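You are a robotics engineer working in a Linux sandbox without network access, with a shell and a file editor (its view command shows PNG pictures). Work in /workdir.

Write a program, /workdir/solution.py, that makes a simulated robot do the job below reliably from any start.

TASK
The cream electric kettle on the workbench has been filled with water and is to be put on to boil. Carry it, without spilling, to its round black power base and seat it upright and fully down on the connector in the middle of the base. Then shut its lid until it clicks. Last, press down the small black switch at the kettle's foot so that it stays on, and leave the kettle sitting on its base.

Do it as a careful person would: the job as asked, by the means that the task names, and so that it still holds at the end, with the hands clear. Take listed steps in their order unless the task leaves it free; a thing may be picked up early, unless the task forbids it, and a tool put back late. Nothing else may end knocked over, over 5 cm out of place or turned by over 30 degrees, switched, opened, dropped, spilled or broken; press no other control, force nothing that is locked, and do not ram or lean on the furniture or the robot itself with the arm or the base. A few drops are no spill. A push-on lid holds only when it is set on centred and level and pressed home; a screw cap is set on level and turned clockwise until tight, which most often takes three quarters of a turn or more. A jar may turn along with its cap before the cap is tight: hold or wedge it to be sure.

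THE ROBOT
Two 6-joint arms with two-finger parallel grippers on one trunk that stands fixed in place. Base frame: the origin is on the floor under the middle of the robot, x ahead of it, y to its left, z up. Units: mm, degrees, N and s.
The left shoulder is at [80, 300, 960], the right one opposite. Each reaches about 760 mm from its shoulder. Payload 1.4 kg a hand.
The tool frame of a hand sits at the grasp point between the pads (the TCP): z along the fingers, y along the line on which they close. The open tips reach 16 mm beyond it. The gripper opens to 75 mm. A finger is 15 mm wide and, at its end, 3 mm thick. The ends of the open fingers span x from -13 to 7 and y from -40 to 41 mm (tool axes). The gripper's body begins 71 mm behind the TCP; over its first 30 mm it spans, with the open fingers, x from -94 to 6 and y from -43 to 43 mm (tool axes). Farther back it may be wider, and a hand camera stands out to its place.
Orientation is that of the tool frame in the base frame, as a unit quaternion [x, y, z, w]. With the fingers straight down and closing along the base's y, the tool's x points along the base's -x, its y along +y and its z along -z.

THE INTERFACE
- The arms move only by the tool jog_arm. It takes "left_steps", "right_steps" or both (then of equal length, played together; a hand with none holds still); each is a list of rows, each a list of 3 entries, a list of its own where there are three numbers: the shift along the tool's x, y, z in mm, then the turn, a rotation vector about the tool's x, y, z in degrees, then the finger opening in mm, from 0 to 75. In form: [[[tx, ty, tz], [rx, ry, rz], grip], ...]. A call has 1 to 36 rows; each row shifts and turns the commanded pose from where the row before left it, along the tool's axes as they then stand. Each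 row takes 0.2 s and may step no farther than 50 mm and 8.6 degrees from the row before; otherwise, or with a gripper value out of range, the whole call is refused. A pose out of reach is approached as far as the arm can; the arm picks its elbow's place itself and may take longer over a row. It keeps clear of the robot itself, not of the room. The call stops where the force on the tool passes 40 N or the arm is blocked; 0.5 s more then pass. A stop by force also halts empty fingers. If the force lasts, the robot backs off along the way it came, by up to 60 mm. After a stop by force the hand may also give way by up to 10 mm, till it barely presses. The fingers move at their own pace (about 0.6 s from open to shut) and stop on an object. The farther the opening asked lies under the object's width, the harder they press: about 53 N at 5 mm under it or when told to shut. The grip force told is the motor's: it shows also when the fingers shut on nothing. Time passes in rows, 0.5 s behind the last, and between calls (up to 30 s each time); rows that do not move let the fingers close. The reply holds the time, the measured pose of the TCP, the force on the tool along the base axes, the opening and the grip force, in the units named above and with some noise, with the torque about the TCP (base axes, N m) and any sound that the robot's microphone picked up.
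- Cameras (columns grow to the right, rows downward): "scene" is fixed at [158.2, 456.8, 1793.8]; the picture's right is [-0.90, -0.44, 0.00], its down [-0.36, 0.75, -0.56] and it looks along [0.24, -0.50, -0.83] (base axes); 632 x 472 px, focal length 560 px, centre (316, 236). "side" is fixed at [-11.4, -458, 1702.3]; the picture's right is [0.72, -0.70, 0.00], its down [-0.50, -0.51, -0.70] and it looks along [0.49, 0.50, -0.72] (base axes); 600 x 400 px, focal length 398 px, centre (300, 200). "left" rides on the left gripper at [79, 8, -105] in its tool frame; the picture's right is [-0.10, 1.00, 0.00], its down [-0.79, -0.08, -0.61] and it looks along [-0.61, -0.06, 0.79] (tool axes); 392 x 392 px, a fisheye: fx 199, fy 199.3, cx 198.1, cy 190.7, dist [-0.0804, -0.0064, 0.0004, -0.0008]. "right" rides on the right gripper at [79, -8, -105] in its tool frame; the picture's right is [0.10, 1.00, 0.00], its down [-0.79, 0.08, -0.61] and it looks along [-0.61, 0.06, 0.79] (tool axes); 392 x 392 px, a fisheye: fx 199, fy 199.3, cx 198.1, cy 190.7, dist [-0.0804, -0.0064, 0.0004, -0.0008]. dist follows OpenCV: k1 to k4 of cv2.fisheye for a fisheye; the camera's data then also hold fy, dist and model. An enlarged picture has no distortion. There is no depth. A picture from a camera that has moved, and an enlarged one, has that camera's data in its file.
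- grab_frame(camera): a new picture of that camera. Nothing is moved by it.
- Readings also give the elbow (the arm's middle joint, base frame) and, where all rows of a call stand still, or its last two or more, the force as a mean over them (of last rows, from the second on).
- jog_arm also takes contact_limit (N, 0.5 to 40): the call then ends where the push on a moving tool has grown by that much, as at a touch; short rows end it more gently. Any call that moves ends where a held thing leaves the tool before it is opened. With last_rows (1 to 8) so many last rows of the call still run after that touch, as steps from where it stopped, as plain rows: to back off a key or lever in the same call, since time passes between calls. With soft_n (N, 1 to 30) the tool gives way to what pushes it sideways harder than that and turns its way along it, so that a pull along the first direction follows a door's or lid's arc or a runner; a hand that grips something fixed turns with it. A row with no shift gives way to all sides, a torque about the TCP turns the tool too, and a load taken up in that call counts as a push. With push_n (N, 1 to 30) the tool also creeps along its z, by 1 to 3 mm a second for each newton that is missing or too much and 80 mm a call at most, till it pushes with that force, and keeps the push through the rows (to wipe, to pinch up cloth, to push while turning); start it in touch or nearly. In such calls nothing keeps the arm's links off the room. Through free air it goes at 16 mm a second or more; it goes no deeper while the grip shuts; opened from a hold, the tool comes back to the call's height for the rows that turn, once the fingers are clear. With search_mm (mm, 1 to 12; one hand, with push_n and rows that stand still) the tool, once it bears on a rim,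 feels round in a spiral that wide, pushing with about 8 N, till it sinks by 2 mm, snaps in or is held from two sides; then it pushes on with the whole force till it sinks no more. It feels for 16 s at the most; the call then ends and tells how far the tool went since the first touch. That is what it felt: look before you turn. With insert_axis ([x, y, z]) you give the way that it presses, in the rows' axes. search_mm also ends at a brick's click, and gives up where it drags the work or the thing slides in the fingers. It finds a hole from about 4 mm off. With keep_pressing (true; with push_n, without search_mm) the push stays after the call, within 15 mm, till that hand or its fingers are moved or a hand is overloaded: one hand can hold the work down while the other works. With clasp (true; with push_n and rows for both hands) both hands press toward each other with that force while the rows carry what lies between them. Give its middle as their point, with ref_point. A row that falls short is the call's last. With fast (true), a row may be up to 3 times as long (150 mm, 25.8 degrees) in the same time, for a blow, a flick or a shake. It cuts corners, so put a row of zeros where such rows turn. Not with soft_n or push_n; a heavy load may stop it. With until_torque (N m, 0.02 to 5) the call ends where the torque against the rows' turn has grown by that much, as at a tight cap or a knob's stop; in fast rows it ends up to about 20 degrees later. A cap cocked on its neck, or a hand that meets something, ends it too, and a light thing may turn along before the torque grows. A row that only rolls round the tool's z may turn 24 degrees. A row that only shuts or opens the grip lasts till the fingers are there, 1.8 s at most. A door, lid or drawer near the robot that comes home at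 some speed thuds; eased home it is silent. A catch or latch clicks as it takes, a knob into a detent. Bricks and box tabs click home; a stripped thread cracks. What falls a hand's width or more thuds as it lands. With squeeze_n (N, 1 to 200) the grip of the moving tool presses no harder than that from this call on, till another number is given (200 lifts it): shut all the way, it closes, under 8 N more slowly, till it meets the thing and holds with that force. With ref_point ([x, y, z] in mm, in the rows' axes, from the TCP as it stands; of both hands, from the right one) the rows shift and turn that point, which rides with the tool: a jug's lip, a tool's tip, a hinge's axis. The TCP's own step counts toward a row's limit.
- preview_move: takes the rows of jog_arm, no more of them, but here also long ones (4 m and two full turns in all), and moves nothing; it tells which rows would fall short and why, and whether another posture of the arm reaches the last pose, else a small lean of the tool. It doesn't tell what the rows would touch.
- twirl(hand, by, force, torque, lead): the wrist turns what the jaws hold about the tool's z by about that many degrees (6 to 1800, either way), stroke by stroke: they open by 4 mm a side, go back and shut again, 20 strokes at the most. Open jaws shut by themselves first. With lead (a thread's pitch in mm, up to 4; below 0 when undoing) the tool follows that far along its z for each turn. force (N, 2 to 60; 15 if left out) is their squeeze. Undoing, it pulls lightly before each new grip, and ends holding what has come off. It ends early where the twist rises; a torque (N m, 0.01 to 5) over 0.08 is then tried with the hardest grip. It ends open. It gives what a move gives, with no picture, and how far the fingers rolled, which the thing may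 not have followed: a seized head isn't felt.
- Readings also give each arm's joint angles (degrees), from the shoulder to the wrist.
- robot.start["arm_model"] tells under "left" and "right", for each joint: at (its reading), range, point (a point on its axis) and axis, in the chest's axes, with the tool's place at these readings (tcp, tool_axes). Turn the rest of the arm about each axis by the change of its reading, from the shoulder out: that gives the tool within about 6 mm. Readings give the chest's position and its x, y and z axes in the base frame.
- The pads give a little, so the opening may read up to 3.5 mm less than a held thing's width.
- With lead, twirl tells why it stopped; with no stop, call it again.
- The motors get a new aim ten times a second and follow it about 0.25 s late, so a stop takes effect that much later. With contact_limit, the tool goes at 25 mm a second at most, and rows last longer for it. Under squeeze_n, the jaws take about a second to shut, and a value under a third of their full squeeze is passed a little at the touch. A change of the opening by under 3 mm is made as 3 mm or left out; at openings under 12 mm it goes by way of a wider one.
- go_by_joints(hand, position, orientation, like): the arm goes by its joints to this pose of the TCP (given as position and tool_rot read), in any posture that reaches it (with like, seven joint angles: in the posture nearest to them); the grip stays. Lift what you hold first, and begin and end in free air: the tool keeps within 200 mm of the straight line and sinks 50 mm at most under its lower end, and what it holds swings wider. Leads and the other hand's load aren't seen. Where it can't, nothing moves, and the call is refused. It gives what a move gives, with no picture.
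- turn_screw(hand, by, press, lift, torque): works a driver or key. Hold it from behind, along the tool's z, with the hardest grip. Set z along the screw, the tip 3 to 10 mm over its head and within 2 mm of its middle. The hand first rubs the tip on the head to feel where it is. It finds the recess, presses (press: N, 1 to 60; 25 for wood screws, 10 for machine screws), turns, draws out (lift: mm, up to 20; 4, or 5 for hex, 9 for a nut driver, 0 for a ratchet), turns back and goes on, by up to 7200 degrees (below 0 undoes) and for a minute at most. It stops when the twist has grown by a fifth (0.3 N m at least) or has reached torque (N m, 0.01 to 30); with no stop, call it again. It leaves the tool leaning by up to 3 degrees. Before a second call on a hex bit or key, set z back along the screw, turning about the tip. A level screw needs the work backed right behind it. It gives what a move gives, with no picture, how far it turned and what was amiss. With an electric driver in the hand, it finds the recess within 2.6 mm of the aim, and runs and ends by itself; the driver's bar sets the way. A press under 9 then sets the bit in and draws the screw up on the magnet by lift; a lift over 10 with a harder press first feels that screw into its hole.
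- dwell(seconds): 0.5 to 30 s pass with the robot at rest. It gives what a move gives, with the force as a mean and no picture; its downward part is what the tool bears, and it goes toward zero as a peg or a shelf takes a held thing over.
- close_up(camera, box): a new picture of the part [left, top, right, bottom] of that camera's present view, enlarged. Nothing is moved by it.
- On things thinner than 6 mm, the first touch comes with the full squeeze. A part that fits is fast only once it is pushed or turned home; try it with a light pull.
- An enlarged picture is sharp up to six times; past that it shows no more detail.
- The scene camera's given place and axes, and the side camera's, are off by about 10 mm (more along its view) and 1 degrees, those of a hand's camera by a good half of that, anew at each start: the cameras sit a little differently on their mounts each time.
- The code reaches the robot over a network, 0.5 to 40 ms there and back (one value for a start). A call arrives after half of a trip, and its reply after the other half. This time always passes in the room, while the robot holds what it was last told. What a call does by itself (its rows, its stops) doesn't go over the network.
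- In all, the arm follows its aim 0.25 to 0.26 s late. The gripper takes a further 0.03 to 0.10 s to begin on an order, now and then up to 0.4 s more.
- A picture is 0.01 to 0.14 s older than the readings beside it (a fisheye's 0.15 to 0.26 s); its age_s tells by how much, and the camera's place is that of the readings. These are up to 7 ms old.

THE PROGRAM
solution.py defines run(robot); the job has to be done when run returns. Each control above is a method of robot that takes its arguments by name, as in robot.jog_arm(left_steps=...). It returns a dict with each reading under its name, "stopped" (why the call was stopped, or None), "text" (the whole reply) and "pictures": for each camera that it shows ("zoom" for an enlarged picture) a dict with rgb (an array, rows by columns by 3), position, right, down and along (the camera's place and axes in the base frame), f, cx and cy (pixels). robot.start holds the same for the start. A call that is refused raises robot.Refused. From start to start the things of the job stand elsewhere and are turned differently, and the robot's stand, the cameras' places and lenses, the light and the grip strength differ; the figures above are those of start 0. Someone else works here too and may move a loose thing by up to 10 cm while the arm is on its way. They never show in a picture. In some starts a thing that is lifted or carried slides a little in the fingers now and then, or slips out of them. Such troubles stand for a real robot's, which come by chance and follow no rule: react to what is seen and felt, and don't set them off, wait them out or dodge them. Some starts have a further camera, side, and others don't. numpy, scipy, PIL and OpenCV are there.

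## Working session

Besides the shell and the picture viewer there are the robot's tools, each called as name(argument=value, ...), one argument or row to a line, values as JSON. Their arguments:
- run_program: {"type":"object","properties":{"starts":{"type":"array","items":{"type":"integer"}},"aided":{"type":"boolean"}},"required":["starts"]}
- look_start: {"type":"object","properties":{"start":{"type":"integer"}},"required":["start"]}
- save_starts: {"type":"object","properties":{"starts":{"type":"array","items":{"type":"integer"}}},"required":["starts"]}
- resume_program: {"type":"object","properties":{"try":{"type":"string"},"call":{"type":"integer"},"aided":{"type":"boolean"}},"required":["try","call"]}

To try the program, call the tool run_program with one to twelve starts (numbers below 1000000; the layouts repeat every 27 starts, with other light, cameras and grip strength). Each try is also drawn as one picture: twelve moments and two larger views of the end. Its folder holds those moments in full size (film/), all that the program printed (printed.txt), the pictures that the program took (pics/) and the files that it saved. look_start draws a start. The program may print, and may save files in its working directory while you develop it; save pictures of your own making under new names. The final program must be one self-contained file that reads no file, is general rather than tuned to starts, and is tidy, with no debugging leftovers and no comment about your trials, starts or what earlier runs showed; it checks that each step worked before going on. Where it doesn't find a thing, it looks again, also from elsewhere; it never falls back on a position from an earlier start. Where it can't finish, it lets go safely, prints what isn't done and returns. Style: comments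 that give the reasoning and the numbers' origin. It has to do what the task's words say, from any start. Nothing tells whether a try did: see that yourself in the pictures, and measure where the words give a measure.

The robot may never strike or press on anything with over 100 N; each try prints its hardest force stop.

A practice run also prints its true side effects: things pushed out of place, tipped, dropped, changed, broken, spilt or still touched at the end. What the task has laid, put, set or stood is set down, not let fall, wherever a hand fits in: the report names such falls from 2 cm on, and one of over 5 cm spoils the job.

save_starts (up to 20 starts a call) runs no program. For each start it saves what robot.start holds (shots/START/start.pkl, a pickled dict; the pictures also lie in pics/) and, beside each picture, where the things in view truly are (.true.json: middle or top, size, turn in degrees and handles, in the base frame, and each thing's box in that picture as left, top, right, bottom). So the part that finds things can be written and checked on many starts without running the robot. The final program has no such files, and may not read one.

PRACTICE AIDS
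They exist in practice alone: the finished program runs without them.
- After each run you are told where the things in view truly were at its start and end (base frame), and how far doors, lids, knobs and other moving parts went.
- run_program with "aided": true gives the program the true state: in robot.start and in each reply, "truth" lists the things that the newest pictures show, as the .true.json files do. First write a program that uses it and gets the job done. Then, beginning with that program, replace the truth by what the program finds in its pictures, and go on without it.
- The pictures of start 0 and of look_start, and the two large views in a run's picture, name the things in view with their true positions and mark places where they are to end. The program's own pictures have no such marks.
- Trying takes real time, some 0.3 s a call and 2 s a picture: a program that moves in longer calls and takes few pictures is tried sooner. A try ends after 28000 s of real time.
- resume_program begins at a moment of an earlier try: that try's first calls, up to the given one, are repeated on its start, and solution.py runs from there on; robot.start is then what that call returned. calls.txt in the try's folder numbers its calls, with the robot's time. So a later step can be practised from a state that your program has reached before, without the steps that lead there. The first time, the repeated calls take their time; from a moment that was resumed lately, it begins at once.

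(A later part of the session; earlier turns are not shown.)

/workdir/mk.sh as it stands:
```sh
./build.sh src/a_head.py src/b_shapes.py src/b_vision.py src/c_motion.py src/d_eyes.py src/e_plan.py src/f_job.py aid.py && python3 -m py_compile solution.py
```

```bash
cd /workdir && cat src/b_vision.py; cat lw.sh lv.sh summ.py; ./mk.sh
```

```text
# ---------------------------------------------------------------- seeing
# A thing is found by laying its outline on the edges in the pictures. Each camera's own place is
# fitted along with it, since none of them is exactly where it is said to be.

FIXED_DOUBT, HAND_DOUBT = (10.0, 1.0), (8.0, 3.0)        # mm and degrees, as the maker gives them
SURE = 0.36                                              # support that clutter does not reach
NO_SCREENS = np.zeros((0, 3)), np.zeros(0)
Outline = namedtuple("Outline", "points normals dark part motion")


class View(Thing):
    def __init__(self, picture, doubt, screens=NO_SCREENS, frame=None):
        axes = np.array([picture[key] for key in ("right", "down", "along")], float).T
        told = pose(picture["position"], Rotation.from_matrix(axes).as_matrix())
        super().__init__(told if frame is None else frame)
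        self.doubted(*doubt)
        self.picture, self.screens, self.slopes = picture, screens, {}
        # Channels: brightness and two hues. Steps count against brightness, so alike in shade.
        red, green, blue = (np.asarray(picture["rgb"], np.float32) + 20).transpose(2, 0, 1)
        hues = cv2.GaussianBlur(np.dstack([red - blue, green - (red + blue) / 2]), (0, 0), 1.0)
        self.tones = np.dstack([cv2.GaussianBlur((red + green + blue) / 3, (0, 0), 0.6), hues])

    def pixels(self, points):
        """Where points fall in the picture, and which of them lie within it."""
        lens = self.picture
        x, y, z = np.moveaxis(apply(inverse(self.frame), points), -1, 0)
        if lens.get("model") == "fisheye":
            off = np.hypot(x, y) + 1e-9
            angle = np.arctan2(off, z)
            gain = angle * np.polyval([*lens["dist"][::-1], 1], angle ** 2) / off
            inside = (angle < 1.4) & (gain * off * lens["f"] < 0.48 * len(self.tones))
        else:
            gain, inside = 1 / np.maximum(z, 1), z > 1
        u = lens["cx"] - 0.5 + lens["f"] * gain * x
        v = lens["cy"] - 0.5 + lens.get("fy", lens["f"]) * gain * y
        rows, columns = self.tones.shape[:2]
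        return np.stack([u, v], -1), inside & (u > 2) & (v > 2) & (u < columns - 3) & (v < rows - 3)

    def outline(self, thing, others=()):
        """The part of a thing's outline that this camera should see, in the base frame."""
        eye, found = self.frame[:3, 3], []
        for (points, normals, dark), part, hinge in thing.parts(thing.local(eye)):
            motion = np.zeros((len(points), 3))           # mm along the normal per unit of measure
            motion[:, OF_BODY] = np.sum(normals * points, 1) / 100
            if hinge is not None:
                motion[:, part] = np.radians(np.sum(normals * np.cross(hinge[:3, 1], points - hinge[:3, 3]), 1))
            found.append((points, normals, dark, np.full(len(points), part), motion))
        local, normals, *rest = map(np.concatenate, zip(*found))
        points = thing.world(local)
        seen = self.pixels(points)[1] & ~thing.hides(local, thing.local(eye), -0.7)
        seen &= ~behind_balls(*self.screens, apply(inverse(self.frame), points), np.zeros(3))
        for other in others:
            if type(other) is not type(thing):
                seen &= ~other.hides(other.local(points), other.local(eye), 1.0)
        return Outline(*(each[seen] for each in (points, normals @ thing.frame[:3, :3].T, *rest)))

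    def agreement(self, outline, moves, blur):
        """For each of many moves (4 x 4) of an outline: how well it lies on edges, up to 1."""
        if blur not in self.slopes:
            soft = cv2.GaussianBlur(self.tones, (0, 0), blur)
            slope = (np.gradient(soft, axis=1) + 1j * np.gradient(soft, axis=0)) * 2.5 * blur / soft[..., :1]
            unsigned = np.sum(slope ** 2, 2)
            self.slopes[blur] = slope[..., 0] / (np.abs(slope[..., 0]) + 0.2), unsigned / (np.abs(unsigned) + 0.01)
        turned = moves[:, :3, :3].transpose(0, 2, 1)
        points = outline.points @ turned + moves[:, None, :3, 3]
        at, inside = self.pixels(points)
        across = (self.pixels(points + outline.normals @ turned)[0] - at) @ [1, -1j]
        across /= np.abs(across) + 1e-9
        u, v = np.moveaxis(np.where(inside[..., None], at + 0.5, 0).astype(int), -1, 0)
        signed, unsigned = (each[v, u] for each in self.slopes[blur])
        signed = signed * across
        fit = np.where(outline.dark, signed.real - np.abs(signed.imag) / 2, 0.6 * (unsigned * across ** 2).real)
        return np.sum(np.maximum(fit, -0.2) * inside, 1) / (len(outline.dark) + 1e-9)

    def blur_for(self, point, mm):
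        at = self.pixels(point + np.array([np.zeros(3), self.frame[:3, 0]]))[0]
        return float(np.clip(np.round(2 * mm * np.linalg.norm(at[1] - at[0])) / 2, 1, 12))

    def edges(self, outline, reach):
        """Along each normal: mm to the likeliest edge, its strength, and the size of a pixel."""
        points, normals = outline.points[:, None], outline.normals[:, None]
        pixel = 1 / np.linalg.norm(self.pixels(points + normals)[0] - self.pixels(points)[0], axis=2)
        share = np.linspace(-1, 1, 41)
        reach = np.maximum(reach, 2.5 * pixel)
        gap = np.maximum(0.8 * pixel, reach / 20)
        inner, outer = (cv2.remap(self.tones, self.pixels(points + (reach * share + side)[..., None] * normals)[0]
                                  .astype(np.float32), None, cv2.INTER_CUBIC, borderMode=cv2.BORDER_REPLICATE)
                        for side in (-gap, gap))
        step = np.where(outline.dark[:, None], (outer - inner)[..., 0], np.linalg.norm(outer - inner, axis=2))
        contrast = np.maximum(2 * step / (outer + inner)[..., 0] - 0.025, 0)       # less the grain
        peaks = contrast[:, 1:-1] * (step[:, 1:-1] >= np.maximum(step[:, :-2], step[:, 2:]))
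        strength = peaks / (peaks + 0.05)
        best = np.argmax(strength * np.exp(-1.2 * share[1:-1] ** 2), 1)
        return reach[:, 0] * share[1 + best], strength[np.arange(len(best)), best], pixel[:, 0]

    def support(self, thing, others=(), part=None):
        """How well the visible outline, or that of one part, lies on edges, and its number of points."""
        outline = self.outline(thing, others)
        if part is not None:
            outline = Outline(*(each[outline.part == part] for each in outline))
        if not len(outline.part):
            return 0.0, 0
        offset, strength, pixel = self.edges(outline, 4.0)
        near = strength / (1 + (offset / (0.8 + pixel / 2)) ** 2)
        along = self.agreement(outline, np.eye(4)[None], self.blur_for(outline.points.mean(0), 1.0))[0]
        return (near.mean() + along) / 2, len(near)


def adjust(pairs, reaches, others=(), expected=None, sightings=None):
    """Least squares on things and cameras, so that outlines meet edges sought ever more narrowly.

    pairs lists which view shows which thing. Each is held to where it is expected by its doubt.
    With sightings (for each pair, the thing's pose in the camera's frame) these stand in for edges.
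    """
    bodies = list(dict.fromkeys(body for pair in pairs for body in pair))
    expected = {body: body.frame for body in bodies} | (expected or {})
    measures = {body: body.measures.copy() for body in bodies}
    hold = 1 / (np.concatenate([body.doubt for body in bodies]) + 1e-3) ** 2
    for reach in reaches:
        rows, offsets, weights, scales = [np.zeros((0, len(hold)))], [[]], [[]], [[]]
        for view, thing in pairs:
            outline = view.outline(thing, others)
            if not len(outline.points):
                continue
            offset, strength, pixel = view.edges(outline, reach)
            if sightings:
                sighted = apply(view.frame @ sightings[view, thing] @ inverse(thing.frame), outline.points)
                offset, strength = np.sum((sighted - outline.points) * outline.normals, 1), 1.0
            row = np.zeros((len(offset), len(bodies), 9))
            for body, sign in ((thing, 1), (view, -1)):
                lever = np.radians(np.cross(outline.points - body.frame[:3, 3], outline.normals))
                row[:, bodies.index(body), :6] = sign * np.c_[outline.normals, lever]
            row[:, bodies.index(thing), 6:] = outline.motion
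            rows.append(row.reshape(len(offset), -1))
            offsets.append(offset)
            weights.append(strength / (1 + pixel ** 2 + (0 if sightings else reach / 3) ** 2))
            scales.append(np.maximum(reach / 4, pixel / 2))
        rows, offsets, weights, scales = map(np.concatenate, (rows, offsets, weights, scales))
        strayed = np.concatenate([np.r_[body.frame[:3, 3] - expected[body][:3, 3],
                                        turn_of(body.frame[:3, :3] @ expected[body][:3, :3].T),
                                        body.measures - measures[body]] for body in bodies])
        step = np.zeros(len(hold))
        for slack in (3, 2, 1, 1):
            weighted = rows.T * (weights / (1 + ((offsets - rows @ step) / (slack * scales)) ** 2) ** 2)
            step = np.linalg.solve(weighted @ rows + np.diag(hold), weighted @ offsets - hold * strayed)
        for body, change in zip(bodies, step.reshape(-1, 9)):
            body.frame = pose(body.frame[:3, 3] + change[:3], turn(change[3:6]) @ body.frame[:3, :3])
            body.measures = body.measures + change[6:]


def moves_about(centre, shifts, turns):
    moves = np.tile(np.eye(4), (len(shifts), 1, 1))
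    moves[:, :3, :3] = turn(turns)
    moves[:, :3, 3] = centre + shifts - moves[:, :3, :3] @ centre
    return moves


def lock(view, thing, others=()):
    """Seeks a thing near its expected place in one picture. Gives it as seen, and its support."""
    eye, outline = view.frame[:3, 3], view.outline(thing, others)
    if len(outline.points) < 20:
        return thing, 0.0
    middle = outline.points.mean(0)
    # Across the view the camera's doubt adds to the thing's; try all shifts up to 2.2 times that.
    span = 2.2 * np.linalg.norm([thing.doubt[:3].max(), view.doubt[0],
                                 np.radians(view.doubt[3]) * np.linalg.norm(middle - eye)])
    first = unit(np.cross(middle - eye, view.frame[:3, 0]))
    grid = np.mgrid[-span:span:4.0, -span:span:4.0].reshape(2, -1).T
    grid = grid[np.hypot(*grid.T) < span]
    turns = np.degrees(grid @ [first, np.cross(unit(middle - eye), first)] / np.linalg.norm(middle - eye))
    moves = moves_about(eye, 0 * turns, turns)
    score = view.agreement(outline, moves, view.blur_for(middle, 2.5)) - 0.05 * np.sum(grid ** 2, 1) / span ** 2
    results, told = [], view.frame
    for _ in range(3):
        best = np.argmax(score)
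        score[np.hypot(*(grid - grid[best]).T) < 12] = -9
        for twist in thing.twists:
            seen = thing.at(thing.frame @ upright([0, 0, 0], twist))
            seen.doubt, view.frame = thing.doubt, inverse(moves[best]) @ told
            adjust([(view, seen)], (14, 12, 9, 6, 4, 3), others, {view: told, seen: thing.frame})
            results.append((view.support(seen, others)[0], seen.at(told @ inverse(view.frame) @ seen.frame)))
        view.frame = told
        if max(result[0] for result in results) > SURE + 0.1:
            break
    support, seen = max(results, key=lambda result: result[0])
    return seen, support


def evidence(view, thing, others=()):
    seen, support = lock(view, thing, others)
    return max(0.0, support - SURE + 0.06) * np.sqrt(len(view.outline(seen, others).part))


def search(views, thing, others=()):
    """Seeks a thing that stands anywhere within reach on the bench; gives its pose, if any, in a list."""
    grid = np.mgrid[330:830:8.0, -440:440:8.0].reshape(2, -1).T
    for other in others:                         # the kettle's black foot looks much like the base
        grid = grid[np.linalg.norm(grid - other.frame[:2, 3], axis=1) > 80]
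    spots = np.c_[grid, np.full(len(grid), thing.frame[2, 3])]
    candidates = []
    for view in views:
        # A round thing that is turned with the line of sight shows the same outline at every spot.
        bearings = np.degrees(np.arctan2(*(view.frame[:2, 3] - grid).T[::-1]))
        in_view = view.pixels(spots)[1]
        if not in_view.any():
            continue
        middle = np.argmin(np.linalg.norm(grid - grid[in_view].mean(0), axis=1))
        sample = (Pot if isinstance(thing, Pot) else Base)(upright(spots[middle], bearings[middle]), thing.measures)
        screens, view.screens = view.screens, NO_SCREENS
        outline, view.screens = view.outline(sample), screens
        blur = view.blur_for(spots[middle], 3.0)
        score = view.agreement(outline, moves_about(spots[middle], spots - spots[middle],
                                                    np.outer(bearings - bearings[middle], UP)), blur)
        for _ in range(4):
            spot = spots[np.argmax(score)]
            score[np.linalg.norm(spots - spot, axis=1) < 40] = -9
            near = spots[np.linalg.norm(spots - spot, axis=1) < 17] - spot
            tried = []
            for yaw in range(0, 360, 8) if isinstance(thing, Pot) else [0]:
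                fit = view.agreement(view.outline(thing.at(upright(spot, yaw)), others),
                                     moves_about(spot, near, 0 * near), blur)
                tried.append((fit.max(), yaw, np.argmax(fit)))
            _, yaw, shift = max(tried)
            found = thing.at(upright(spot + near[shift], yaw)).doubted([5, 5, 8], [0, 0, 6])
            candidates.append((evidence(view, found, others), found))
    best = sorted((each for each in candidates if each[0] > 0), key=lambda each: -each[0])[:5]
    weighed = [(sum(evidence(view, found.doubted([20, 20, 8], [0, 0, 8]), others) for view in views), found)
               for _, found in best]
    DEBUG_SEARCH(weighed)
    total, found = max(weighed, key=lambda each: each[0], default=(0, None))
    return [found.frame] if total > 1.2 else []


def leanings(views, thing):
    """The likeliest poses of a thing that may have been turned by 30 degrees, tipped by 20 and shifted by 6 cm."""
    centre, tried = thing.world(100 * UP), []
    grid = np.mgrid[-66:67:6.0, -66:67:6.0].reshape(2, -1).T
    for yaw, *lean in product(range(-30, 31, 15), *[range(-20, 21, 10)] * 2):
        guess = thing.at(moves_about(centre, np.zeros((1, 3)), [[*lean, yaw]])[0] @ thing.frame)
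        total, across, offsets = 0.0, [np.eye(3) / 10], [np.zeros(3)]
        for view in views:
            outline = view.outline(guess)
            if len(outline.part) > 50:
                sight = unit(centre - view.frame[:3, 3])
                axes = unit(np.cross(sight, [view.frame[:3, 0], np.cross(sight, view.frame[:3, 0])]))
                score = view.agreement(outline, moves_about(centre, grid @ axes, 0 * grid @ axes),
                                       view.blur_for(centre, 4.0))
                total += score.max() * np.sqrt(len(outline.part))
                across.append(axes)
                offsets.append(grid[np.argmax(score)])
        shift, miss = np.linalg.lstsq(np.concatenate(across), np.concatenate(offsets), rcond=None)[:2]
        tried.append((total - np.sqrt(miss[0]) / 30, shifted(guess.frame, shift)))
    return [frame for _, frame in sorted(tried, key=lambda each: -each[0])[:2]]


def fit(views, things, others):
    """Fits things, and the cameras that see them, to all pictures at once. Gives the pairs used.

    One view that shows little of a thing can be mistaken, so a third of all that the cameras
    should see of it has to be found.
    """
    sightings, due = {}, {}
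    for view, thing in product(views, things):
        seen, support = lock(view, thing, others)
        due[view, thing] = len(view.outline(thing, others).part)
        if support > SURE:
            sightings[view, thing] = inverse(view.frame) @ seen.frame

    def confirmed(thing):
        return sum(due[view, thing] * (((view, thing) in sightings) - 1 / 3) for view in views) > 0

    before = {body: (body.frame, body.measures) for body in [*views, *things]}
    expected = {body: frame for body, (frame, _) in before.items()}
    while pairs := [(view, thing) for view, thing in sightings if confirmed(thing)]:
        adjust(pairs, (200, 60, 20), others, expected, sightings)
        adjust(pairs, (8, 5, 4, 3, 2), others, expected)
        supports = [view.support(thing, others)[0] for view, thing in pairs]
        if min(supports) > SURE - 0.04:
            break
        del sightings[pairs[np.argmin(supports)]]
        for body in before:
            body.frame, body.measures = before[body]
    return pairs
#!/bin/bash
./lv.sh "$@" | sed -e 's/ B \[[^]]*\]//g' -e 's/ sw -\?0.0//' -e 's/ gap \([0-9.]*\)\/[0-9]*/ g\1/' -e 's/ [0-9.]*s le/ le/' -e 's/  */ /g' | cut -c1-200
#!/bin/bash
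# lv.sh run from to
sed -e 's/ tr \[[^]]*\]//' -e 's/  */ /g' -e 's/\[ /[/g' -e 's/\. / /g' -e 's/\.\]/]/g' -e 's/ \]/]/g' -e 's/TRUE K-B//' -e 's/ m \[[^]]*\]//' -e 's/yaw //g' runs/$1/debug.txt | grep -v -e '^ angle' -e '^ route' | awk -v a=${2:-1} -v b=${3:-9999} 'NR>=a&&NR<=b{print NR,$0}' | cut -c1-250
import sys,glob,re,numpy as np
for pre in sys.argv[1:]:
  for run in sorted(glob.glob(f'runs/{pre}*'),key=lambda r:int(r.split('start')[1])):
    L=open(run+'/debug.txt').read().splitlines()
    num=lambda s:[float(x) for x in re.findall(r'-?\d+\.?\d*(?:e[-+]\d+)?',s)]
    T=[num(l.split('TRUE K-B')[1].split(' lid')[0]) for l in L if 'TRUE K-B' in l]
    looks=[l for l in L if re.match(r'  L\d',l)]
    seen=[num(l.split('K-B')[1].split(' B ')[0]) for l in looks]
    seen=[s for s in seen if np.hypot(s[0],s[1])<15 and s[2]<21]
    out=f"{run[5:]:14s} looks {len(looks)} searches {sum('search' in l for l in L)-2} setb {sum(l.startswith('Setback') for l in L)}"
    if seen: out+=f" seen xy<{max(np.hypot(s[0],s[1]) for s in seen):.1f} z {min(s[2] for s in seen)}..{max(s[2] for s in seen)} tilt<{max(np.hypot(s[4],s[5]) for s in seen):.1f}"
    if T:
        T=np.array(T);out+=f" | true end {T[-1,:3]} maxtilt {np.hypot(T[:,4],T[:,5]).max():.0f} maxz {T[:,2].max():.0f} Bmoved {np.linalg.norm(T[-1,6:8]-T[0,6:8]):.0f}"
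    out+=' clicks '+','.join(re.search(r'W (\S+)',l).group(1) for l in L if 'click' in l)+' '+','.join(set(re.findall(r'heard: (?!click)(\w+)',' '.join(L))))+(' OK' if L[-1].startswith('The kettle') else ' '+L[-1])
    print(out)
```

```bash
cd /workdir && ./lw.sh 022_start8 | sed -n '/FAULT NOW/,$p' | head -60; grep -h "stopped" runs/022_start8/debug.txt | cut -c1-900
```

```text
31 FAULT NOW
32 L9 le:.59/- ri:.47/- sc:.57/- K-B [-82 312.9 26.7] -117 ax [1.2 0.5] l [12 -7 -22] [-0.1 3.8 0.2] | [-27.9 236 26.2] -118 ax [1.3 -0.3] lid 81.8
33 search [(6.4, [634.0, -240.0]), (6.4, [610.0, -224.0]), (6.4, [650.0, -232.0]), (6.1, [610.0, -264.0]), (4.1, [554.0, -240.0])]
34 L10 le:.50 ri:.59 sc:.36 K-B [-24 242.2 26.5] -117 ax [1.2 0.5] l [12 -8 -26] [-0.1 3.9 0.3] | [-27.9 236 26.2] -118 ax [1.3 -0.3] lid 81.8
35 60.2 l p [530 -142 1006] e [0.3 0.4 4.1] [-0.3 -0.5 0.2] W 14 F -15.0 g20.1 | [-23.8 186.8 31.9] -138 ax [1 0.5] lid 81.8
36 L11 le:.62/.55 ri:.49/.51 sc:.58/.40 K-B [-16.6 192.1 33] -138 ax [0.9 0.6] l [13 -8 -24] [0.6 5.1 -1.3] | [-23.8 186.8 31.9] -138 ax [1 0.5] lid 81.8
37 63.6 l p [511 -163 1013] e [1.2 1.5 8] [-0.7 -1.1 0.6] W 14 F -13.0 g20.1 | [-17.4 138.7 39.7] -154 ax [0.4 1.4] lid 81.8
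38 L12 le:.60/.44 ri:.44/.49 sc:.61/- K-B [-12.6 141.5 40.9] -153 ax [0 2.1] l [13 -9 -22] [0.4 4.6 -2.5] | [-17.4 138.7 39.7] -154 ax [0.4 1.4] lid 81.8
39 67.0 l p [504 -192 1007] e [0.6 -0.1 2.1] [-0 0.1 0.3] W 14 F -11.0 g20.1 | [-13 91 32.6] -166 ax [0.9 0.1] lid 81.8
40 L13 le:.58/.56 ri:.41/.59 sc:.57/- K-B [-9.7 92.5 34.5] -165 ax [0.6 0.7] l [14 -9 -21] [0.5 4.1 -3.4] | [-13 91 32.6] -166 ax [0.9 0.1] lid 81.8
41 70.2 l p [504 -226 1007] e [-0.6 -0.8 1.6] [-0.2 -0.5 0.1] W 14 F -14.0 g20.1 | [-5.2 45.7 32.7] -173 ax [-0 -0.2] lid 81.8
42 L14 le:.59/- ri:.36/.59 sc:.57/.58 K-B [-5.3 48.4 31.9] -172 ax [-0.2 0.4] l [17 -9 -23] [0.1 3.7 -4] | [-5.2 45.7 32.7] -173 ax [-0 -0.2] lid 81.8
43 73.5 l p [511 -267 1006] e [0.5 1.2 0.2] [0 0.1 0.6] W 14 F -15.0 g20.1 | [-0.6 -0.2 32.1] -175 ax [0.4 -0.7] lid 81.8
44 L15 le:.62/- ri:.32/.61 sc:.56/.63 K-B [0.3 0 30.5] -175 ax [0.3 -0.3] l [17 -10 -25] [0.1 3.6 -4.1] | [-0.6 -0.2 32.1] -175 ax [0.4 -0.7] lid 81.8
45 76.7 l p [513 -269 987] e [2.8 -1.2 1.8] [-0.4 -0.6 0] W 14 F -8.5 g20.1 | [0.8 -3.8 16.5] -175 ax [-0.3 -0.1] lid 81.7
46 79.6 l p [511 -271 980] e [1 -3.1 -5.3] [-0.5 0.6 0.1] W 0 F 0.2 g20.1 | [1 -4 16.6] -175 ax [-0.4 0.2] lid 81.7
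47 L16 le:.61/- ri:.43/.61 sc:.57/.61 K-B [1.3 -4 14] -175 ax [-0.2 0.4] l [16 -11 -18] [0.4 3.1 -3.1] | [1 -4 16.6] -175 ax [-0.4 0.2] lid 81.7
48 83.4 l p [511 -271 996] e [0.4 0.5 8.6] [-0.5 -1.7 0.2] W 14 F -13.4 g20.1 | [2.5 -4 17.3] -175 ax [-0.8 0.3] lid 81.8
49 84.5 l p [512 -273 1013] e [0.9 -0.6 12] [-1.4 -2.7 -0.1] W 14 F -14.2 g20.1 | [4.9 -8.1 36.2] -175 ax [-1.4 0.9] lid 81.8
50 L17 le:.61/- ri:.36/.60 sc:.53/.64 K-B [6 -6.6 35] -175 ax [-1.7 0.7] l [17 -13 -25] [0.1 3.9 -3.5] | [4.9 -8.1 36.2] -175 ax [-1.4 0.9] lid 81.8
51 86.6 l p [510 -270 981] e [0.5 -4.5 -19.7] [0.6 1.7 -0.2] W 14 F -2.5 g20.1 | [-4.5 0.4 17.2] -175 ax [0.9 -1.1] lid 81.8 stops so far: 1, the hardest at 40 N stopped in row 3 (left hand): the forc
52 Setback: left arm stopped in row 3 (left hand): the force on the tool passed its limit at 40 N (the readings are from after the stop); the commanded pose is now the measured one
53 L18 le:.58/- ri:.42/.60 sc:.59/.61 K-B [-4.3 -1.2 14.5] -175 ax [0.5 0.2] l [16 -11 -18] [0 2.8 -2.9] | [-4.5 0.4 17.2] -175 ax [0.9 -1.1] lid 81.8
54 L19 le:.62/- ri:.41/.59 sc:.60/.61 K-B [-3.9 0.4 15.5] -175 ax [0.4 -0.6] l [16 -12 -17] [0 2.8 -2.9] | [-4.5 0.4 17.2] -175 ax [0.9 -1.1] lid 81.8
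55 90.0 l p [510 -270 993] e [1.9 -5.2 -16.5] [-0.1 -0 -0.2] W 0 F -0.4 g52.1 | [-3.8 -1.1 16] -174 ax [0.1 0] lid 81.7 stops so far: 1, the hardest at 40 N
56 92.6 l p [507 -208 996] e [3.1 -0 1.3] [-1 -2.9 -0.3] W 0 F -1.3 g52.1 | [-3.8 -1.1 16] -174 ax [0.1 0] lid 81.7 stops so far: 1, the hardest at 40 N
57 98.4 l p [312 280 1161] e [-17.7 0.1 -19.2] [-2.3 -1.5 0.5] W 0 F 2.1 g52.1 | [-3.8 -1.1 16] -174 ax [0.1 0] lid 81.7 stops so far: 1, the hardest at 40 N
58 101.0 r p [332 -278 1177] e [2.1 1.8 -3] [0.3 1.1 0.6] W 0 F -2.2 g74.9 | [-3.8 -1.1 16] -174 ax [0.1 0] lid 81.7 stops so far: 1, the hardest at 40 N
59 L20 le:.48/.58 ri:.59/.58 sc:.66/.60 K-B [-3.7 -1 13.7] -174 ax [0.2 1] r [2 -12 -1] [-2.9 1.6 4] | [-3.8 -1.1 16] -174 ax [0.1 0] lid 81.7
60 PRESSER right room gap heading pitch [35.2 17.2 165 25 0]
61 105.5 r p [510 -220 1178] e [-4.1 -1 1.5] [0.1 -0 0.4] W 0 F -2.3 g0.0 | [-3.8 -1.1 16] -174 ax [0.1 0] lid 81.7 stops so far: 1, the hardest at 40 N
62 L21 le:.47/.57 ri:.59/- sc:.66/.62 K-B [-2.7 0.1 15.4] -173 ax [-0.4 1.3] r [13 -13 -8] [-1.8 3.2 -0.9] | [-3.8 -1.1 16] -174 ax [0.1 0] lid 81.7
63 107.8 r p [550 -212 1169] e [0.7 1.6 -2.5] [-0.1 0.5 0.3] W 0 F -4.2 g0.0 | [-3.8 -1.1 16] -174 ax [0.1 0] lid 81.7 stops so far: 1, the hardest at 40 N
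64 113.2 r p [633 -205 1115] e [-1.7 0.3 0.4] [0.4 -0.3 -0.4] W 0 F 1.7 g0.0 | [-3.8 -1.1 16] -174 ax [0.1 0] lid 2.9 stops so far: 1, the hardest at 40 N
65 L22 le:.47/.59 ri:.49/- sc:.68/.58 K-B [-3.2 0.1 15.8] -173 ax [-0.3 1.5] r [17 -12 -13] [-2.4 5.6 -1.8] | [-3.8 -1.1 16] -174 ax [0.1 0] lid 2.9
66 115.3 r p [636 -205 1111] e [-0.6 -0.4 1.9] [-0.2 -0.2 0] W 0 F 4.2 g0.0 | [-3.8 -1.1 16] -174 ax [0.1 0] lid 2.9 stops so far: 1, the hardest at 40 N
67 116.6 r p [638 -203 1094] e [-2.1 2.4 -0.5] [0 0.5 0.6] W -3 F 3.0 g0.0 | [-3.8 -1.1 16] -174 ax [0.1 0] lid 2.6 stops so far: 1, the hardest at 40 N
68 117.9 r p [638 -201 1092] e [-2 3.7 -2.3] [0.1 0.5 0.8] W -5 F 5.8 g0.0 | [-3.8 -1.1 16] -174 ax [0.1 0] lid 2.4 stops so far: 1, the hardest at 40 N
69 119.2 r p [638 -200 1091] e [-2 4.8 -3.6] [0.3 0.6 1] W -7 F 7.7 g0.0 | [-3.8 -1.1 16] -174 ax [0.1 0] lid 2.2 stops so far: 1, the hardest at 40 N
70 120.5 r p [636 -198 1089] e [-3.5 7.5 -5.5] [0.3 1.2 1.6] W -9 F 8.3 g0.0 | [-3.8 -1.1 16] -174 ax [0.1 0] lid 2.1 stops so far: 1, the hardest at 40 N
71 121.8 r p [636 -195 1087] e [-4.1 10 -8.1] [0.4 1.6 2] W -11 F 10.6 g0.0 | [-3.8 -1.1 16] -174 ax [0.1 0] lid 1.9 stops so far: 1, the hardest at 40 N
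72 123.2 r p [636 -193 1083] e [-4.1 11.6 -11.9] [0.4 2.3 2.4] W -13 F 10.8 g0.0 | [-3.8 -1.1 16] -174 ax [0.1 0] lid -0.0 heard: click stops so far: 1, the hardest at 40 N
73 125.9 r p [637 -202 1092] e [-2.6 3.5 -2.5] [0.1 0.9 0.6] W 0 F -0.9 g0.0 | [-3.8 -1.1 16] -174 ax [0.1 0] lid -0.0 stops so far: 1, the hardest at 40 N
74 128.2 r p [604 -197 1153] e [0.4 1.9 -0.3] [-0 0.5 0.3] W 0 F -2.2 g0.0 | [-3.8 -1.1 16] -174 ax [0.1 0] lid -0.0 stops so far: 1, the hardest at 40 N
75 L23 le:.47/.58 ri:.58/- sc:.66/.58 K-B [-3.3 0.1 16] -173 ax [-0.2 1.5] r [17 -15 -9] [-1.9 2.5 -0.8] | [-3.8 -1.1 16] -174 ax [0.1 0] lid -0.0
76 PRESSER right room gap heading pitch [57.5 35.1 165 40 0]
77 133.5 r p [519 -147 962] e [-3.8 0.5 -7.1] [-0.2 0.9 0.2] W 0 F 1.6 g0.0 | [-3.8 -1.1 16] -174 ax [0.1 0] lid -0.0 stops so far: 1, the hardest at 40 N
78 L24 le:.51/.58 ri:.52/.55 sc:.57/.58 K-B [-2.5 -0.9 15.1] -174 ax [-0.4 1.4] r [13 -23 -11] [-0.2 3.5 -0.7] | [-3.8 -1.1 16] -174 ax [0.1 0] lid -0.0
79 136.7 r p [562 -154 931] e [0.1 0.8 1.8] [0.2 -0.3 0.1] W 0 F -0.4 g0.0 | [-3.8 -1.1 16] -174 ax [0.1 0] lid -0.0 stops so far: 1, the hardest at 40 N
80 L25 le:.49/.60 ri:.53/.47 sc:.56/.60 K-B [-1.7 0.8 15.7] -173 ax [-0.7 0.6] r [14 -21 -11] [-1.2 4 -0.3] | [-3.8 -1.1 16] -174 ax [0.1 0] lid -0.0
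81 138.6 r p [562 -153 919] e [-0.5 0.8 -1.3] [0.2 0.3 0] W 0 F 1.2 g0.0 | [-3.8 -1.1 16] -174 ax [0.1 0] lid -0.0 stops so far: 1, the hardest at 40 N
82 139.9 r p [561 -151 914] e [-1.2 1.9 1.4] [0.3 0.2 0.3] W -3 F 3.1 g0.0 | [-3.8 -1.1 16] -174 ax [0.1 0] lid -0.0 sw 0.4 stops so far: 1, the hardest at 40 N
83 141.3 r p [561 -151 913] e [-0.9 2.6 0.4] [0.5 0.1 0.5] W -5 F 5.2 g0.0 | [-3.8 -1.1 16] -174 ax [0.1 0] lid -0.0 sw 0.6 stops so far: 1, the hardest at 40 N
84 142.6 r p [561 -151 912] e [-1.8 2.7 -0.5] [0.6 0.3 0.5] W -7 F 7.7 g0.0 | [-3.8 -1.1 16] -174 ax [0.1 0] lid -0.0 sw 1.0 stops so far: 1, the hardest at 40 N
85 143.9 r p [554 -152 903] e [-8.2 1.2 -8.9] [-0.2 2.3 0.8] W -9 F 7.6 g0.0 | [-3.9 -1.2 16.2] -175 ax [-0.1 0] lid -0.0 sw 14.0 heard: click stops so far: 1, the hardest at 40 N
86 146.2 r p [557 -153 908] e [-5.1 0.1 -3.8] [-0.2 1.1 0.3] W 0 F 0.5 g0.0 | [-3.2 -1.3 16.2] -175 ax [-0.1 -0] lid -0.0 sw 14.0 stops so far: 1, the hardest at 40 N
87 148.2 r p [533 -148 952] e [-1.5 1.8 -0.9] [0.1 0.4 0.4] W 0 F -2.3 g0.0 | [-3.2 -1.3 16.2] -175 ax [-0.1 -0] lid -0.0 sw 14.0 stops so far: 1, the hardest at 40 N
88 150.0 l p [330 285 1151] e [-0 5.1 -29.1] [-1.9 3.6 1.4] W 0 F -3.3 g52.1 | [-3.2 -1.3 16.2] -175 ax [-0.1 -0] lid -0.0 sw 14.0 stops so far: 1, the hardest at 40 N
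89 153.8 r p [330 -280 1187] e [-0.3 0.3 7] [-0.2 -0.9 0.1] W 0 F -0.9 g0.0 | [-3.2 -1.3 16.2] -175 ax [-0.1 -0] lid -0.0 sw 14.0 stops so far: 1, the hardest at 40 N
90 L26 le:.52/.57 ri:.62/.58 sc:.63/.59 K-B [-2.7 -0.6 14.1] -173 ax [-0.6 0.4] r [7 -17 -0] [-4 1.9 3.9] | [-3.2 -1.3 16.2] -175 ax [-0.1 -0] lid -0.0 sw 14.0
  . 86.6 l p [ 510. -270.  981.] e [  0.5  -4.5 -19.7] [ 0.6  1.7 -0.2] W 14 F -2.5 tr [-0.5 -3.2  2.1  1.5 -0.5  0.6] gap 20.1/57 | TRUE K-B [-4.5  0.4 17.2] yaw -175 ax [ 0.9 -1.1] B [ 623. -227.  856.] lid 81.8 sw 0.0 stops so far: 1, the hardest at 40 N stopped in row 3 (left hand): the force on the tool passed its limit at 40 N (the readings are from after the stop); the commanded pose is now the measured one
Setback: left arm stopped in row 3 (left hand): the force on the tool passed its limit at 40 N (the readings are from after the stop); the commanded pose is now the measured one
```

```bash
cd /workdir && ls runs/022_start8 | head -50 | tr '\n' ' '; sed -n '60,85p' runs/022_start8/calls.txt | cut -c1-400; ./lw.sh 022_start17 | sed -n '/FAULT NOW/,$p' | head -24 | sed 's/stops so far.*N stopped/ STOPPED/; s/stops so far.*//'
```

```text
calls.txt debug.txt film film.png look01.pkl look02.pkl look03.pkl look04.pkl look05.pkl look06.pkl look07.pkl look08.pkl look09.pkl look10.pkl look11.pkl look12.pkl look13.pkl look14.pkl look15.pkl look16.pkl look17.pkl look18.pkl look19.pkl look20.pkl look21.pkl look22.pkl look23.pkl look24.pkl look25.pkl look26.pkl pics printed.txt solution.py 60 63.6 s grab_frame
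61 63.7 s grab_frame
62 63.7 s close_up
63 67.0 s jog_arm
64 67.0 s grab_frame
65 67.0 s grab_frame
66 67.1 s close_up
67 70.2 s jog_arm
68 70.2 s grab_frame
69 70.3 s grab_frame
70 70.3 s close_up
71 73.5 s jog_arm
72 73.5 s grab_frame
73 73.5 s grab_frame
74 73.5 s close_up
75 76.7 s jog_arm
76 79.6 s jog_arm
77 79.6 s grab_frame
78 79.6 s grab_frame
79 79.6 s close_up
80 83.4 s jog_arm
81 84.5 s jog_arm
82 84.5 s grab_frame
83 84.5 s grab_frame
84 84.5 s close_up
85 86.6 s jog_arm
41 FAULT NOW
42 69.9 l p [489 -213 1050] e [-3.4 40.2 35.2] [-4.1 -8 2.7] W 14 F -11.0 g42.7 | [-39.2 36.5 32.8] -180 ax [11.5 -6.7] lid 2.8
43 72.2 l p [497 -253 1041] e [3.7 0.7 25.9] [-2.6 -4.8 0.6] W 14 F -6.2 g22.6 | [2.3 -5.7 41.8] 164 ax [-1.1 -20.2] lid 2.8
44 L14 le:-/- ri:-/.50 sc:-/.65 K-B [13.2 -3.7 68.1] -174 ax [-4.8 2.6] l [3 -7 -16] [-1.1 2.6 -0] | [2.3 -5.7 41.8] 164 ax [-1.1 -20.2] lid 2.8
45 search [(0.6, [434.0, -288.0]), (0.7, [706.0, 184.0]), (0.3, [522.0, -352.0]), (0.0, [538.0, 0.0])]
46 L15 le:.53 ri:.59 sc:.54 K-B [1.7 -5.8 39.8] 164 ax [-1 -20] l [4 -7 -17] [-0.5 2.4 0] | [2.3 -5.7 41.8] 164 ax [-1.1 -20.2] lid 2.8
47 L16 le:.52/- ri:.60/.61 sc:.54/.64 K-B [3.8 -6.1 39.5] 164 ax [-1.2 -19.9] l [5 -7 -17] [-0.5 2.4 0] | [2.3 -5.7 41.8] 164 ax [-1.1 -20.2] lid 2.8
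48 Setback: the base is no longer in this hand's reach
49 L17 le:.52/- ri:.60/.61 sc:.54/.63 K-B [3.9 -6 39.4] 164 ax [-1.2 -20] l [5 -7 -17] [-0.5 2.4 0] | [2.3 -5.7 41.8] 164 ax [-1.1 -20.2] lid 2.8
50 87.3 l p [499 -253 1047] e [0.9 0.3 -7.8] [1.1 1.3 0.5] W 14 F -8.3 g22.6 | [-1.6 -2.1 43.7] 164 ax [0.4 -21.5] lid 2.8
51 L18 le:.52/- ri:.59/.60 sc:.54/.64 K-B [-0.1 -2.7 41.2] 164 ax [0.5 -21.2] l [5 -8 -21] [-0.6 3.3 -0.5] | [-1.6 -2.1 43.7] 164 ax [0.4 -21.5] lid 2.8
52 89.6 l p [500 -254 1055] e [0.7 0.1 -4] [0.6 0.8 0.4] W 14 F -16.0 g22.6 | [-3.9 -0.4 54.6] 164 ax [1.4 -22.2] lid 2.8
53 L19 le:.53/- ri:.57/.57 sc:.52/.62 K-B [-1.8 -0.1 52.2] 165 ax [1.3 -22.1] l [5 -9 -20] [-0.7 3.7 -0.7] | [-3.9 -0.4 54.6] 164 ax [1.4 -22.2] lid 2.8
54 92.1 l p [508 -245 1035] e [-2.2 -17.2 -26.2] [0.9 3.4 -6.7] W 14 F 1.5 g22.6 | [2.4 1.7 38] 167 ax [3.9 -16.5] lid 2.8  STOPPED in row 6 (left hand): the force 
55 L20 le:.57/- ri:.55/.60 sc:.53/.63 K-B [3.7 2.6 35.4] 167 ax [3.8 -16.8] l [7 -5 -12] [-1.4 3 0.2] | [2.4 1.7 38] 167 ax [3.9 -16.5] lid 2.8
56 94.2 l p [510 -241 1042] e [-1.4 -16.8 -28.4] [0.7 3.2 -6.5] W 0 F 0.6 g22.7 | [2.9 -1.5 35.7] 167 ax [4.1 -14.9] lid 2.8 
57 100.1 l p [498 -212 1008] e [-2 -11.1 7.3] [-2.7 -2 -1.2] W 0 F -0.3 g23.0 | [0.7 -5.9 16.8] 171 ax [-0.7 0.3] lid 2.8 
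58 L21 le:.59/- ri:.61/.57 sc:.58/.54 K-B [2.4 -6.8 13.8] 171 ax [-0.9 0.6] l [3 -8 -10] [-0.9 3.1 0.6] | [0.7 -5.9 16.8] 171 ax [-0.7 0.3] lid 2.8
59 102.8 l p [494 -214 1011] e [-2.1 -11.6 8.1] [-2.9 -1.1 -0.9] W 0 F 0.8 g51.7 | [-0.1 -5.3 16.3] 170 ax [-0.2 -0] lid 2.8 
60 105.4 l p [482 -159 1012] e [0.8 -5.4 1.4] [-1.7 -4.2 -0.4] W 0 F -1.0 g51.7 | [-0.1 -5.3 16.3] 170 ax [-0.2 -0] lid 2.8 
61 110.4 l p [302 279 1157] e [-27.8 -1.5 -22.5] [-2.7 -2.3 0.8] W 0 F -0.2 g51.7 | [-0.1 -5.3 16.3] 170 ax [-0.2 -0] lid 2.8 
62 113.2 r p [333 -281 1179] e [3 -0.7 -1.4] [-0.1 0.5 0.2] W 0 F -3.9 g75.0 | [-0.1 -5.3 16.3] 170 ax [-0.2 -0] lid 2.8 
63 L22 le:.50/.61 ri:.67/.62 sc:.62/.56 K-B [1.4 -5.6 13] 171 ax [-0.2 0.4] r [1 -2 -3] [-1.9 0.3 3.9] | [-0.1 -5.3 16.3] 170 ax [-0.2 -0] lid 2.8
64 PRESSER right room gap heading pitch [20.1 24.3 195 35 0]
```

```bash
cd /workdir && ./lw.sh 022_start11 | sed -n '/FAULT NOW/,$p' | head -42; grep -l "stops so far" runs/0[12]*/debug.txt
```

```text
43 FAULT NOW
44 75.0 l p [478 -148 1054] e [-0.3 31.2 34] [-4.4 -8.3 8.2] W 14 F -11.8 g42.6 | [-50.6 75.9 39] -158 ax [11.1 8.4] lid 2.9 sw 0.5
45 76.3 l p [471 -112 1046] e [-7.2 66.5 25.7] [-6.4 -9.4 8.2] W 14 F -12.2 g42.6 | [-55 104.2 33.2] -159 ax [9.6 10.3] lid 2.9 sw 0.5
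46 77.7 l p [466 -113 1021] e [-11.6 65.9 1.4] [-4.1 -1 7.3] W 14 F -6.0 g23.1 | [-32.9 126.8 26.3] -160 ax [2.1 0.2] lid 2.9 heard: click
47 L15 le:.56/- ri:.46/.58 sc:.57/.51 K-B [-35 126.6 25.7] -159 ax [1.7 0.4] l [14 1 -15] [0.9 3.1 4] | [-32.9 126.8 26.3] -160 ax [2.1 0.2] lid 2.9
48 80.7 l p [466 -163 1015] e [-5.4 -12.8 -11.9] [2.2 -1.2 -2.9] W 14 F -5.0 g23.1 | [-17.9 72.6 24.8] -167 ax [-1 -1.6] lid 2.9
49 L16 le:.52/- ri:.47/.61 sc:.57/.57 K-B [-20.5 70.4 23.4] -166 ax [-1.1 -1.2] l [16 2 -15] [0.6 2.9 4] | [-17.9 72.6 24.8] -167 ax [-1 -1.6] lid 2.9
50 83.2 l p [470 -161 1018] e [-1.1 -2.3 -9.4] [1 0.3 -0.4] W 14 F -8.1 g23.1 | [-21.1 69.8 24.3] -168 ax [0.3 -1.7] lid 2.9
51 L17 le:.52/- ri:.46/.63 sc:.58/.62 K-B [-22.9 67.4 22.4] -166 ax [0.3 -0.9] l [15 2 -17] [0.7 3.1 4.1] | [-21.1 69.8 24.3] -168 ax [0.3 -1.7] lid 2.9
52 85.6 l p [470 -161 1017] e [1.4 -1.2 -9.4] [0.7 0.5 -0.1] W 14 F -8.7 g23.1 | [-21.2 68.9 23.9] -167 ax [0.4 -1.3] lid 2.9
53 L18 le:.52/- ri:.44/.62 sc:.57/.65 K-B [-23.4 67.3 21.9] -166 ax [0.6 -0.9] l [15 1 -18] [0.8 3.2 4.1] | [-21.2 68.9 23.9] -167 ax [0.4 -1.3] lid 2.9
54 87.9 l p [468 -161 1019] e [0.1 -1.6 -7.8] [0.6 1.2 -0.6] W 14 F -10.0 g23.1 | [-24.3 68.3 24.8] -168 ax [1.1 -1.1] lid 2.9
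55 L19 le:.54/- ri:.44/.62 sc:.57/.59 K-B [-26 66.1 22.4] -167 ax [1.3 -0.5] l [15 1 -19] [0.8 3.2 4.1] | [-24.3 68.3 24.8] -168 ax [1.1 -1.1] lid 2.9
56 90.0 l p [462 -159 1023] e [-3.7 0.4 -4.4] [0.6 1.2 -0.4] W 14 F -9.9 g23.1 | [-28.7 71.1 28.8] -168 ax [1.2 -1.1] lid 2.9
57 L20 le:.54/- ri:.44/.64 sc:.57/.64 K-B [-30.8 68.6 26] -167 ax [1.3 -0.4] l [16 2 -19] [0.6 3.1 4] | [-28.7 71.1 28.8] -168 ax [1.2 -1.1] lid 2.9
58 92.9 l p [472 -178 1024] e [-0.9 0.5 -2.4] [0.4 1.3 0.2] W 14 F -5.0 g23.1 | [-20.2 35.4 31.5] -174 ax [1.1 -0.9] lid 2.9
59 L21 le:.53/- ri:.46/.62 sc:.55/.59 K-B [-21.4 32.7 28.9] -173 ax [1.3 -0.1] l [14 1 -18] [1.1 2.9 3.9] | [-20.2 35.4 31.5] -174 ax [1.1 -0.9] lid 2.9
60 95.8 l p [489 -210 1032] e [1.9 -1.5 4.9] [-0.6 -0.2 -0] W 14 F -6.9 g23.1 | [5.6 1.4 38.5] -177 ax [0.1 -0.3] lid 2.9
61 L22 le:.51/- ri:.44/.65 sc:.54/.62 K-B [6.7 0.1 35.4] -175 ax [-0.1 0.3] l [18 2 -20] [0.6 2.9 3.8] | [5.6 1.4 38.5] -177 ax [0.1 -0.3] lid 2.9
62 98.0 l p [486 -210 1015] e [-0.1 -0.1 -6.7] [0.9 1 -0.2] W 14 F -8.8 g23.1 | [-4.4 3.2 19.9] -176 ax [1.3 -1.4] lid 2.9
63 99.0 l p [487 -210 1019] e [0.4 -0.1 -2.5] [0.5 0.1 0.1] W 14 F -11.5 g23.1 | [-1.9 2.1 25.2] -176 ax [0.3 -0.8] lid 2.9
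64 L23 le:.52/- ri:.43/.63 sc:.55/.61 K-B [-0.9 1 22.2] -175 ax [0.2 -0.6] l [17 2 -22] [0.6 3.2 3.8] | [-1.9 2.1 25.2] -176 ax [0.3 -0.8] lid 2.9
65 101.5 l p [485 -209 1011] e [-2 0.4 5.1] [-0.5 -0.8 0] W 14 F -5.2 g23.1 | [0.3 0.6 24.8] -176 ax [-1 0.1] lid 2.9
66 102.7 l p [486 -210 1004] e [-0.5 -0.3 -1.2] [-0.2 -0.4 0] W 14 F -4.8 g23.1 | [0.8 -0.2 17.6] -176 ax [-0.9 0.1] lid 2.9
67 105.6 l p [486 -211 998] e [-0.8 -1.1 -7.6] [0.2 2.4 0.1] W 0 F -0.2 g22.8 | [0.6 -0.2 16.4] -176 ax [-0.2 0.2] lid 2.9
68 L24 le:.52/- ri:.52/.60 sc:.59/.58 K-B [1.3 -1.4 12.8] -175 ax [-0.1 0.4] l [18 3 -13] [0.7 2.2 5.3] | [0.6 -0.2 16.4] -176 ax [-0.2 0.2] lid 2.9
69 108.0 l p [488 -210 1007] e [0 -1 -7.7] [0.5 1.2 0.2] W 0 F 0.0 g51.6 | [0.6 -0.2 16.4] -176 ax [-0.2 0.2] lid 2.9
70 110.5 l p [482 -148 992] e [-0.8 1.3 -5.5] [0.2 0.4 0.1] W 0 F -1.2 g51.6 | [0.6 -0.2 16.4] -176 ax [-0.2 0.2] lid 2.9
71 L25 le:.56/- ri:.55/.59 sc:.62/.55 K-B [1.3 -1.3 13] -175 ax [-0.1 0.5] l [18 3 -12] [0.9 2.3 4.6] | [0.6 -0.2 16.4] -176 ax [-0.2 0.2] lid 2.9
72 PRESSER right room gap heading pitch [32.8 16.8 165 25 0]
73 118.2 l p [326 278 1185] e [-3.8 -1.9 5.2] [0.3 -1.3 -0.1] W 0 F -0.3 g51.6 | [0.6 -0.2 16.4] -176 ax [-0.2 0.2] lid 2.9
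74 122.6 r p [611 -161 1136] e [-0.5 1 -1.3] [0.1 0.1 0.3] W 0 F -2.3 g0.0 | [0.6 -0.2 16.4] -176 ax [-0.2 0.2] lid 2.9
75 L26 le:.48/.58 ri:.61/- sc:.66/.57 K-B [1.3 -1.5 12.3] -175 ax [-0 0.4] r [8 5 1] [-2.1 -0.3 -0.2] | [0.6 -0.2 16.4] -176 ax [-0.2 0.2] lid 2.9
76 125.3 r p [612 -162 1093] e [-0.8 1 -6.6] [-0.2 0.8 -0.1] W 0 F 2.2 g0.0 | [0.6 -0.2 16.4] -176 ax [-0.2 0.2] lid 2.9
77 126.2 r p [613 -163 1100] e [0.4 0.4 -0] [0.2 -0.2 0.2] W 0 F -1.5 g0.0 | [0.6 -0.2 16.4] -176 ax [-0.2 0.2] lid 2.9
78 127.6 r p [615 -161 1087] e [-0.2 1.7 1.3] [0.2 -0.2 0.4] W -3 F 3.9 g0.0 | [0.6 -0.2 16.4] -176 ax [-0.2 0.2] lid 2.4
79 128.9 r p [615 -160 1086] e [-0 2.9 0.3] [0.4 -0.4 0.4] W -5 F 8.0 g0.0 | [0.6 -0.2 16.4] -176 ax [-0.2 0.2] lid 2.2
80 130.3 r p [615 -159 1084] e [-0.2 4.2 -1.4] [0.6 -0.1 0.9] W -7 F 6.0 g0.0 | [0.6 -0.2 16.4] -176 ax [-0.2 0.2] lid 1.9
81 131.6 r p [613 -157 1081] e [-2.1 5.4 -4.5] [0.5 0.8 1.1] W -9 F 6.5 g0.0 | [0.6 -0.2 16.4] -176 ax [-0.2 0.2] lid -0.0 heard: click
82 134.0 r p [613 -160 1085] e [-2.1 2.8 -0.6] [0.3 0.2 0.4] W 0 F -3.2 g0.0 | [0.6 -0.2 16.4] -176 ax [-0.2 0.2] lid -0.0
83 136.3 r p [578 -157 1146] e [-1.5 -0.3 1.5] [0.2 -0.2 0.1] W 0 F -2.1 g0.0 | [0.6 -0.2 16.4] -176 ax [-0.2 0.2] lid -0.0
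84 L27 le:.46/.57 ri:.56/- sc:.64/.58 K-B [0.9 -1.3 12.4] -175 ax [0.2 0.4] r [4 6 3] [-2.1 -2.3 -0.5] | [0.6 -0.2 16.4] -176 ax [-0.2 0.2] lid -0.0
runs/022_start17/debug.txt
runs/022_start8/debug.txt
```

```bash
cd /workdir && grep -h -o "[a-z]* hand out of reach.*" runs/022_start7/debug.txt | head -5 | cut -c1-700; echo; cat exp1.py | tail -40; cat runs/023*/printed.txt | cut -c1-420 | head -40
```

```text
right hand out of reach, approached as far as the arm can: row 1 (row 1: the arm can't take that pose from this posture; short by 0.0 mm and 3.0 degrees)
right hand out of reach, approached as far as the arm can: row 29 (row 29: the arm is stretched; short by 11.0 mm and 0.0 degrees)
right hand out of reach, approached as far as the arm can: row 1 (row 1: the arm is stretched; short by 12.0 mm and 0.0 degrees)
right hand out of reach, approached as far as the arm can: row 1 (row 1: the arm is stretched; short by 39.0 mm and 1.0 degrees)
right hand out of reach, approached as far as the arm can: row 1 (row 1: the arm can't take that pose from this posture; short by 16.0 mm and 2.0 degrees)

def run(robot):
    DEBUG_START(robot)
    a=Arm(robot,'right')
    def ex(r): return [l for l in r['text'].splitlines() if not l.startswith(('t:','left_','right_','chest'))],r.get('stopped'),[k for k in r if not k.startswith(('left','right','chest'))]
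    def rows(cmds):
        out=[];c=a.command
        for g in cmds:
            s=inverse(c)@g;out.append([s[:3,3].tolist(),turn_of(s[:3,:3]).tolist(),75]);c=g
        return out
    a.line(shifted(a.tool,[-20,0,110]));a.line(survey_pose(a))
    q0=a.q.copy();print('q0',q0)
    for name,j,vals,base in (('elbow',2,range(50,12,-2),[7,20,50,0,83,0]),('pitch+',3,range(60,92,2),[7,20,90,60,83,0]),('pitch-',3,range(-60,-92,-2),[7,60,110,-60,83,0]),('yaw-',4,range(30,0,-2),[7,20,90,0,30,0]),('yaw+',4,range(150,182,2),[7,20,90,0,150,0])):
        Q=[]
        for v in vals: q=np.array(base,float);q[j]=v;Q.append(q)
        r=robot.preview_move(right_steps=rows([a.chain(q)[0] for q in Q]));print(name,list(vals)[0],r['text'][:500])
    g=tool_pose([570,-103,993],60,-11);q,ok=a.solve(g,ELBOW_UP);print('that pose',q,ok)
    r=robot.preview_move(right_steps=rows([a.chain(q)[0]]));print(r['text'][:500],list(r))
    # real out-of-reach row
    a.track(through([a.q,np.array([7,15,50,10,83,0.])],4))
    r=robot.jog_arm(right_steps=[[[-10,0,10],[0,0,0],75]]*12);print(ex(r));a.read(r);print('q',a.q,r['right_joint angles'])
    for q in ([7,15,55,10,83,0.],[7,15,55,10,83,0.],[7,16,58,10,83,0.]):
        g=a.chain(np.array(q))[0];t=r['t']
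        r=robot.go_by_joints(hand='right',position=g[:3,3].tolist(),orientation=Rotation.from_matrix(g[:3,:3]).as_quat().tolist());a.read(r)
        print('gbj',r['t']-t,ex(r),a.q-q,a.reading[:3,3]-g[:3,3]);a.command=g
    a.unload()
    for q in (q0,[7,20,90,0,83,0.],q0,[-10,30,90,20,60,20.]): a.track(through([a.q,np.array(q)],4))
```

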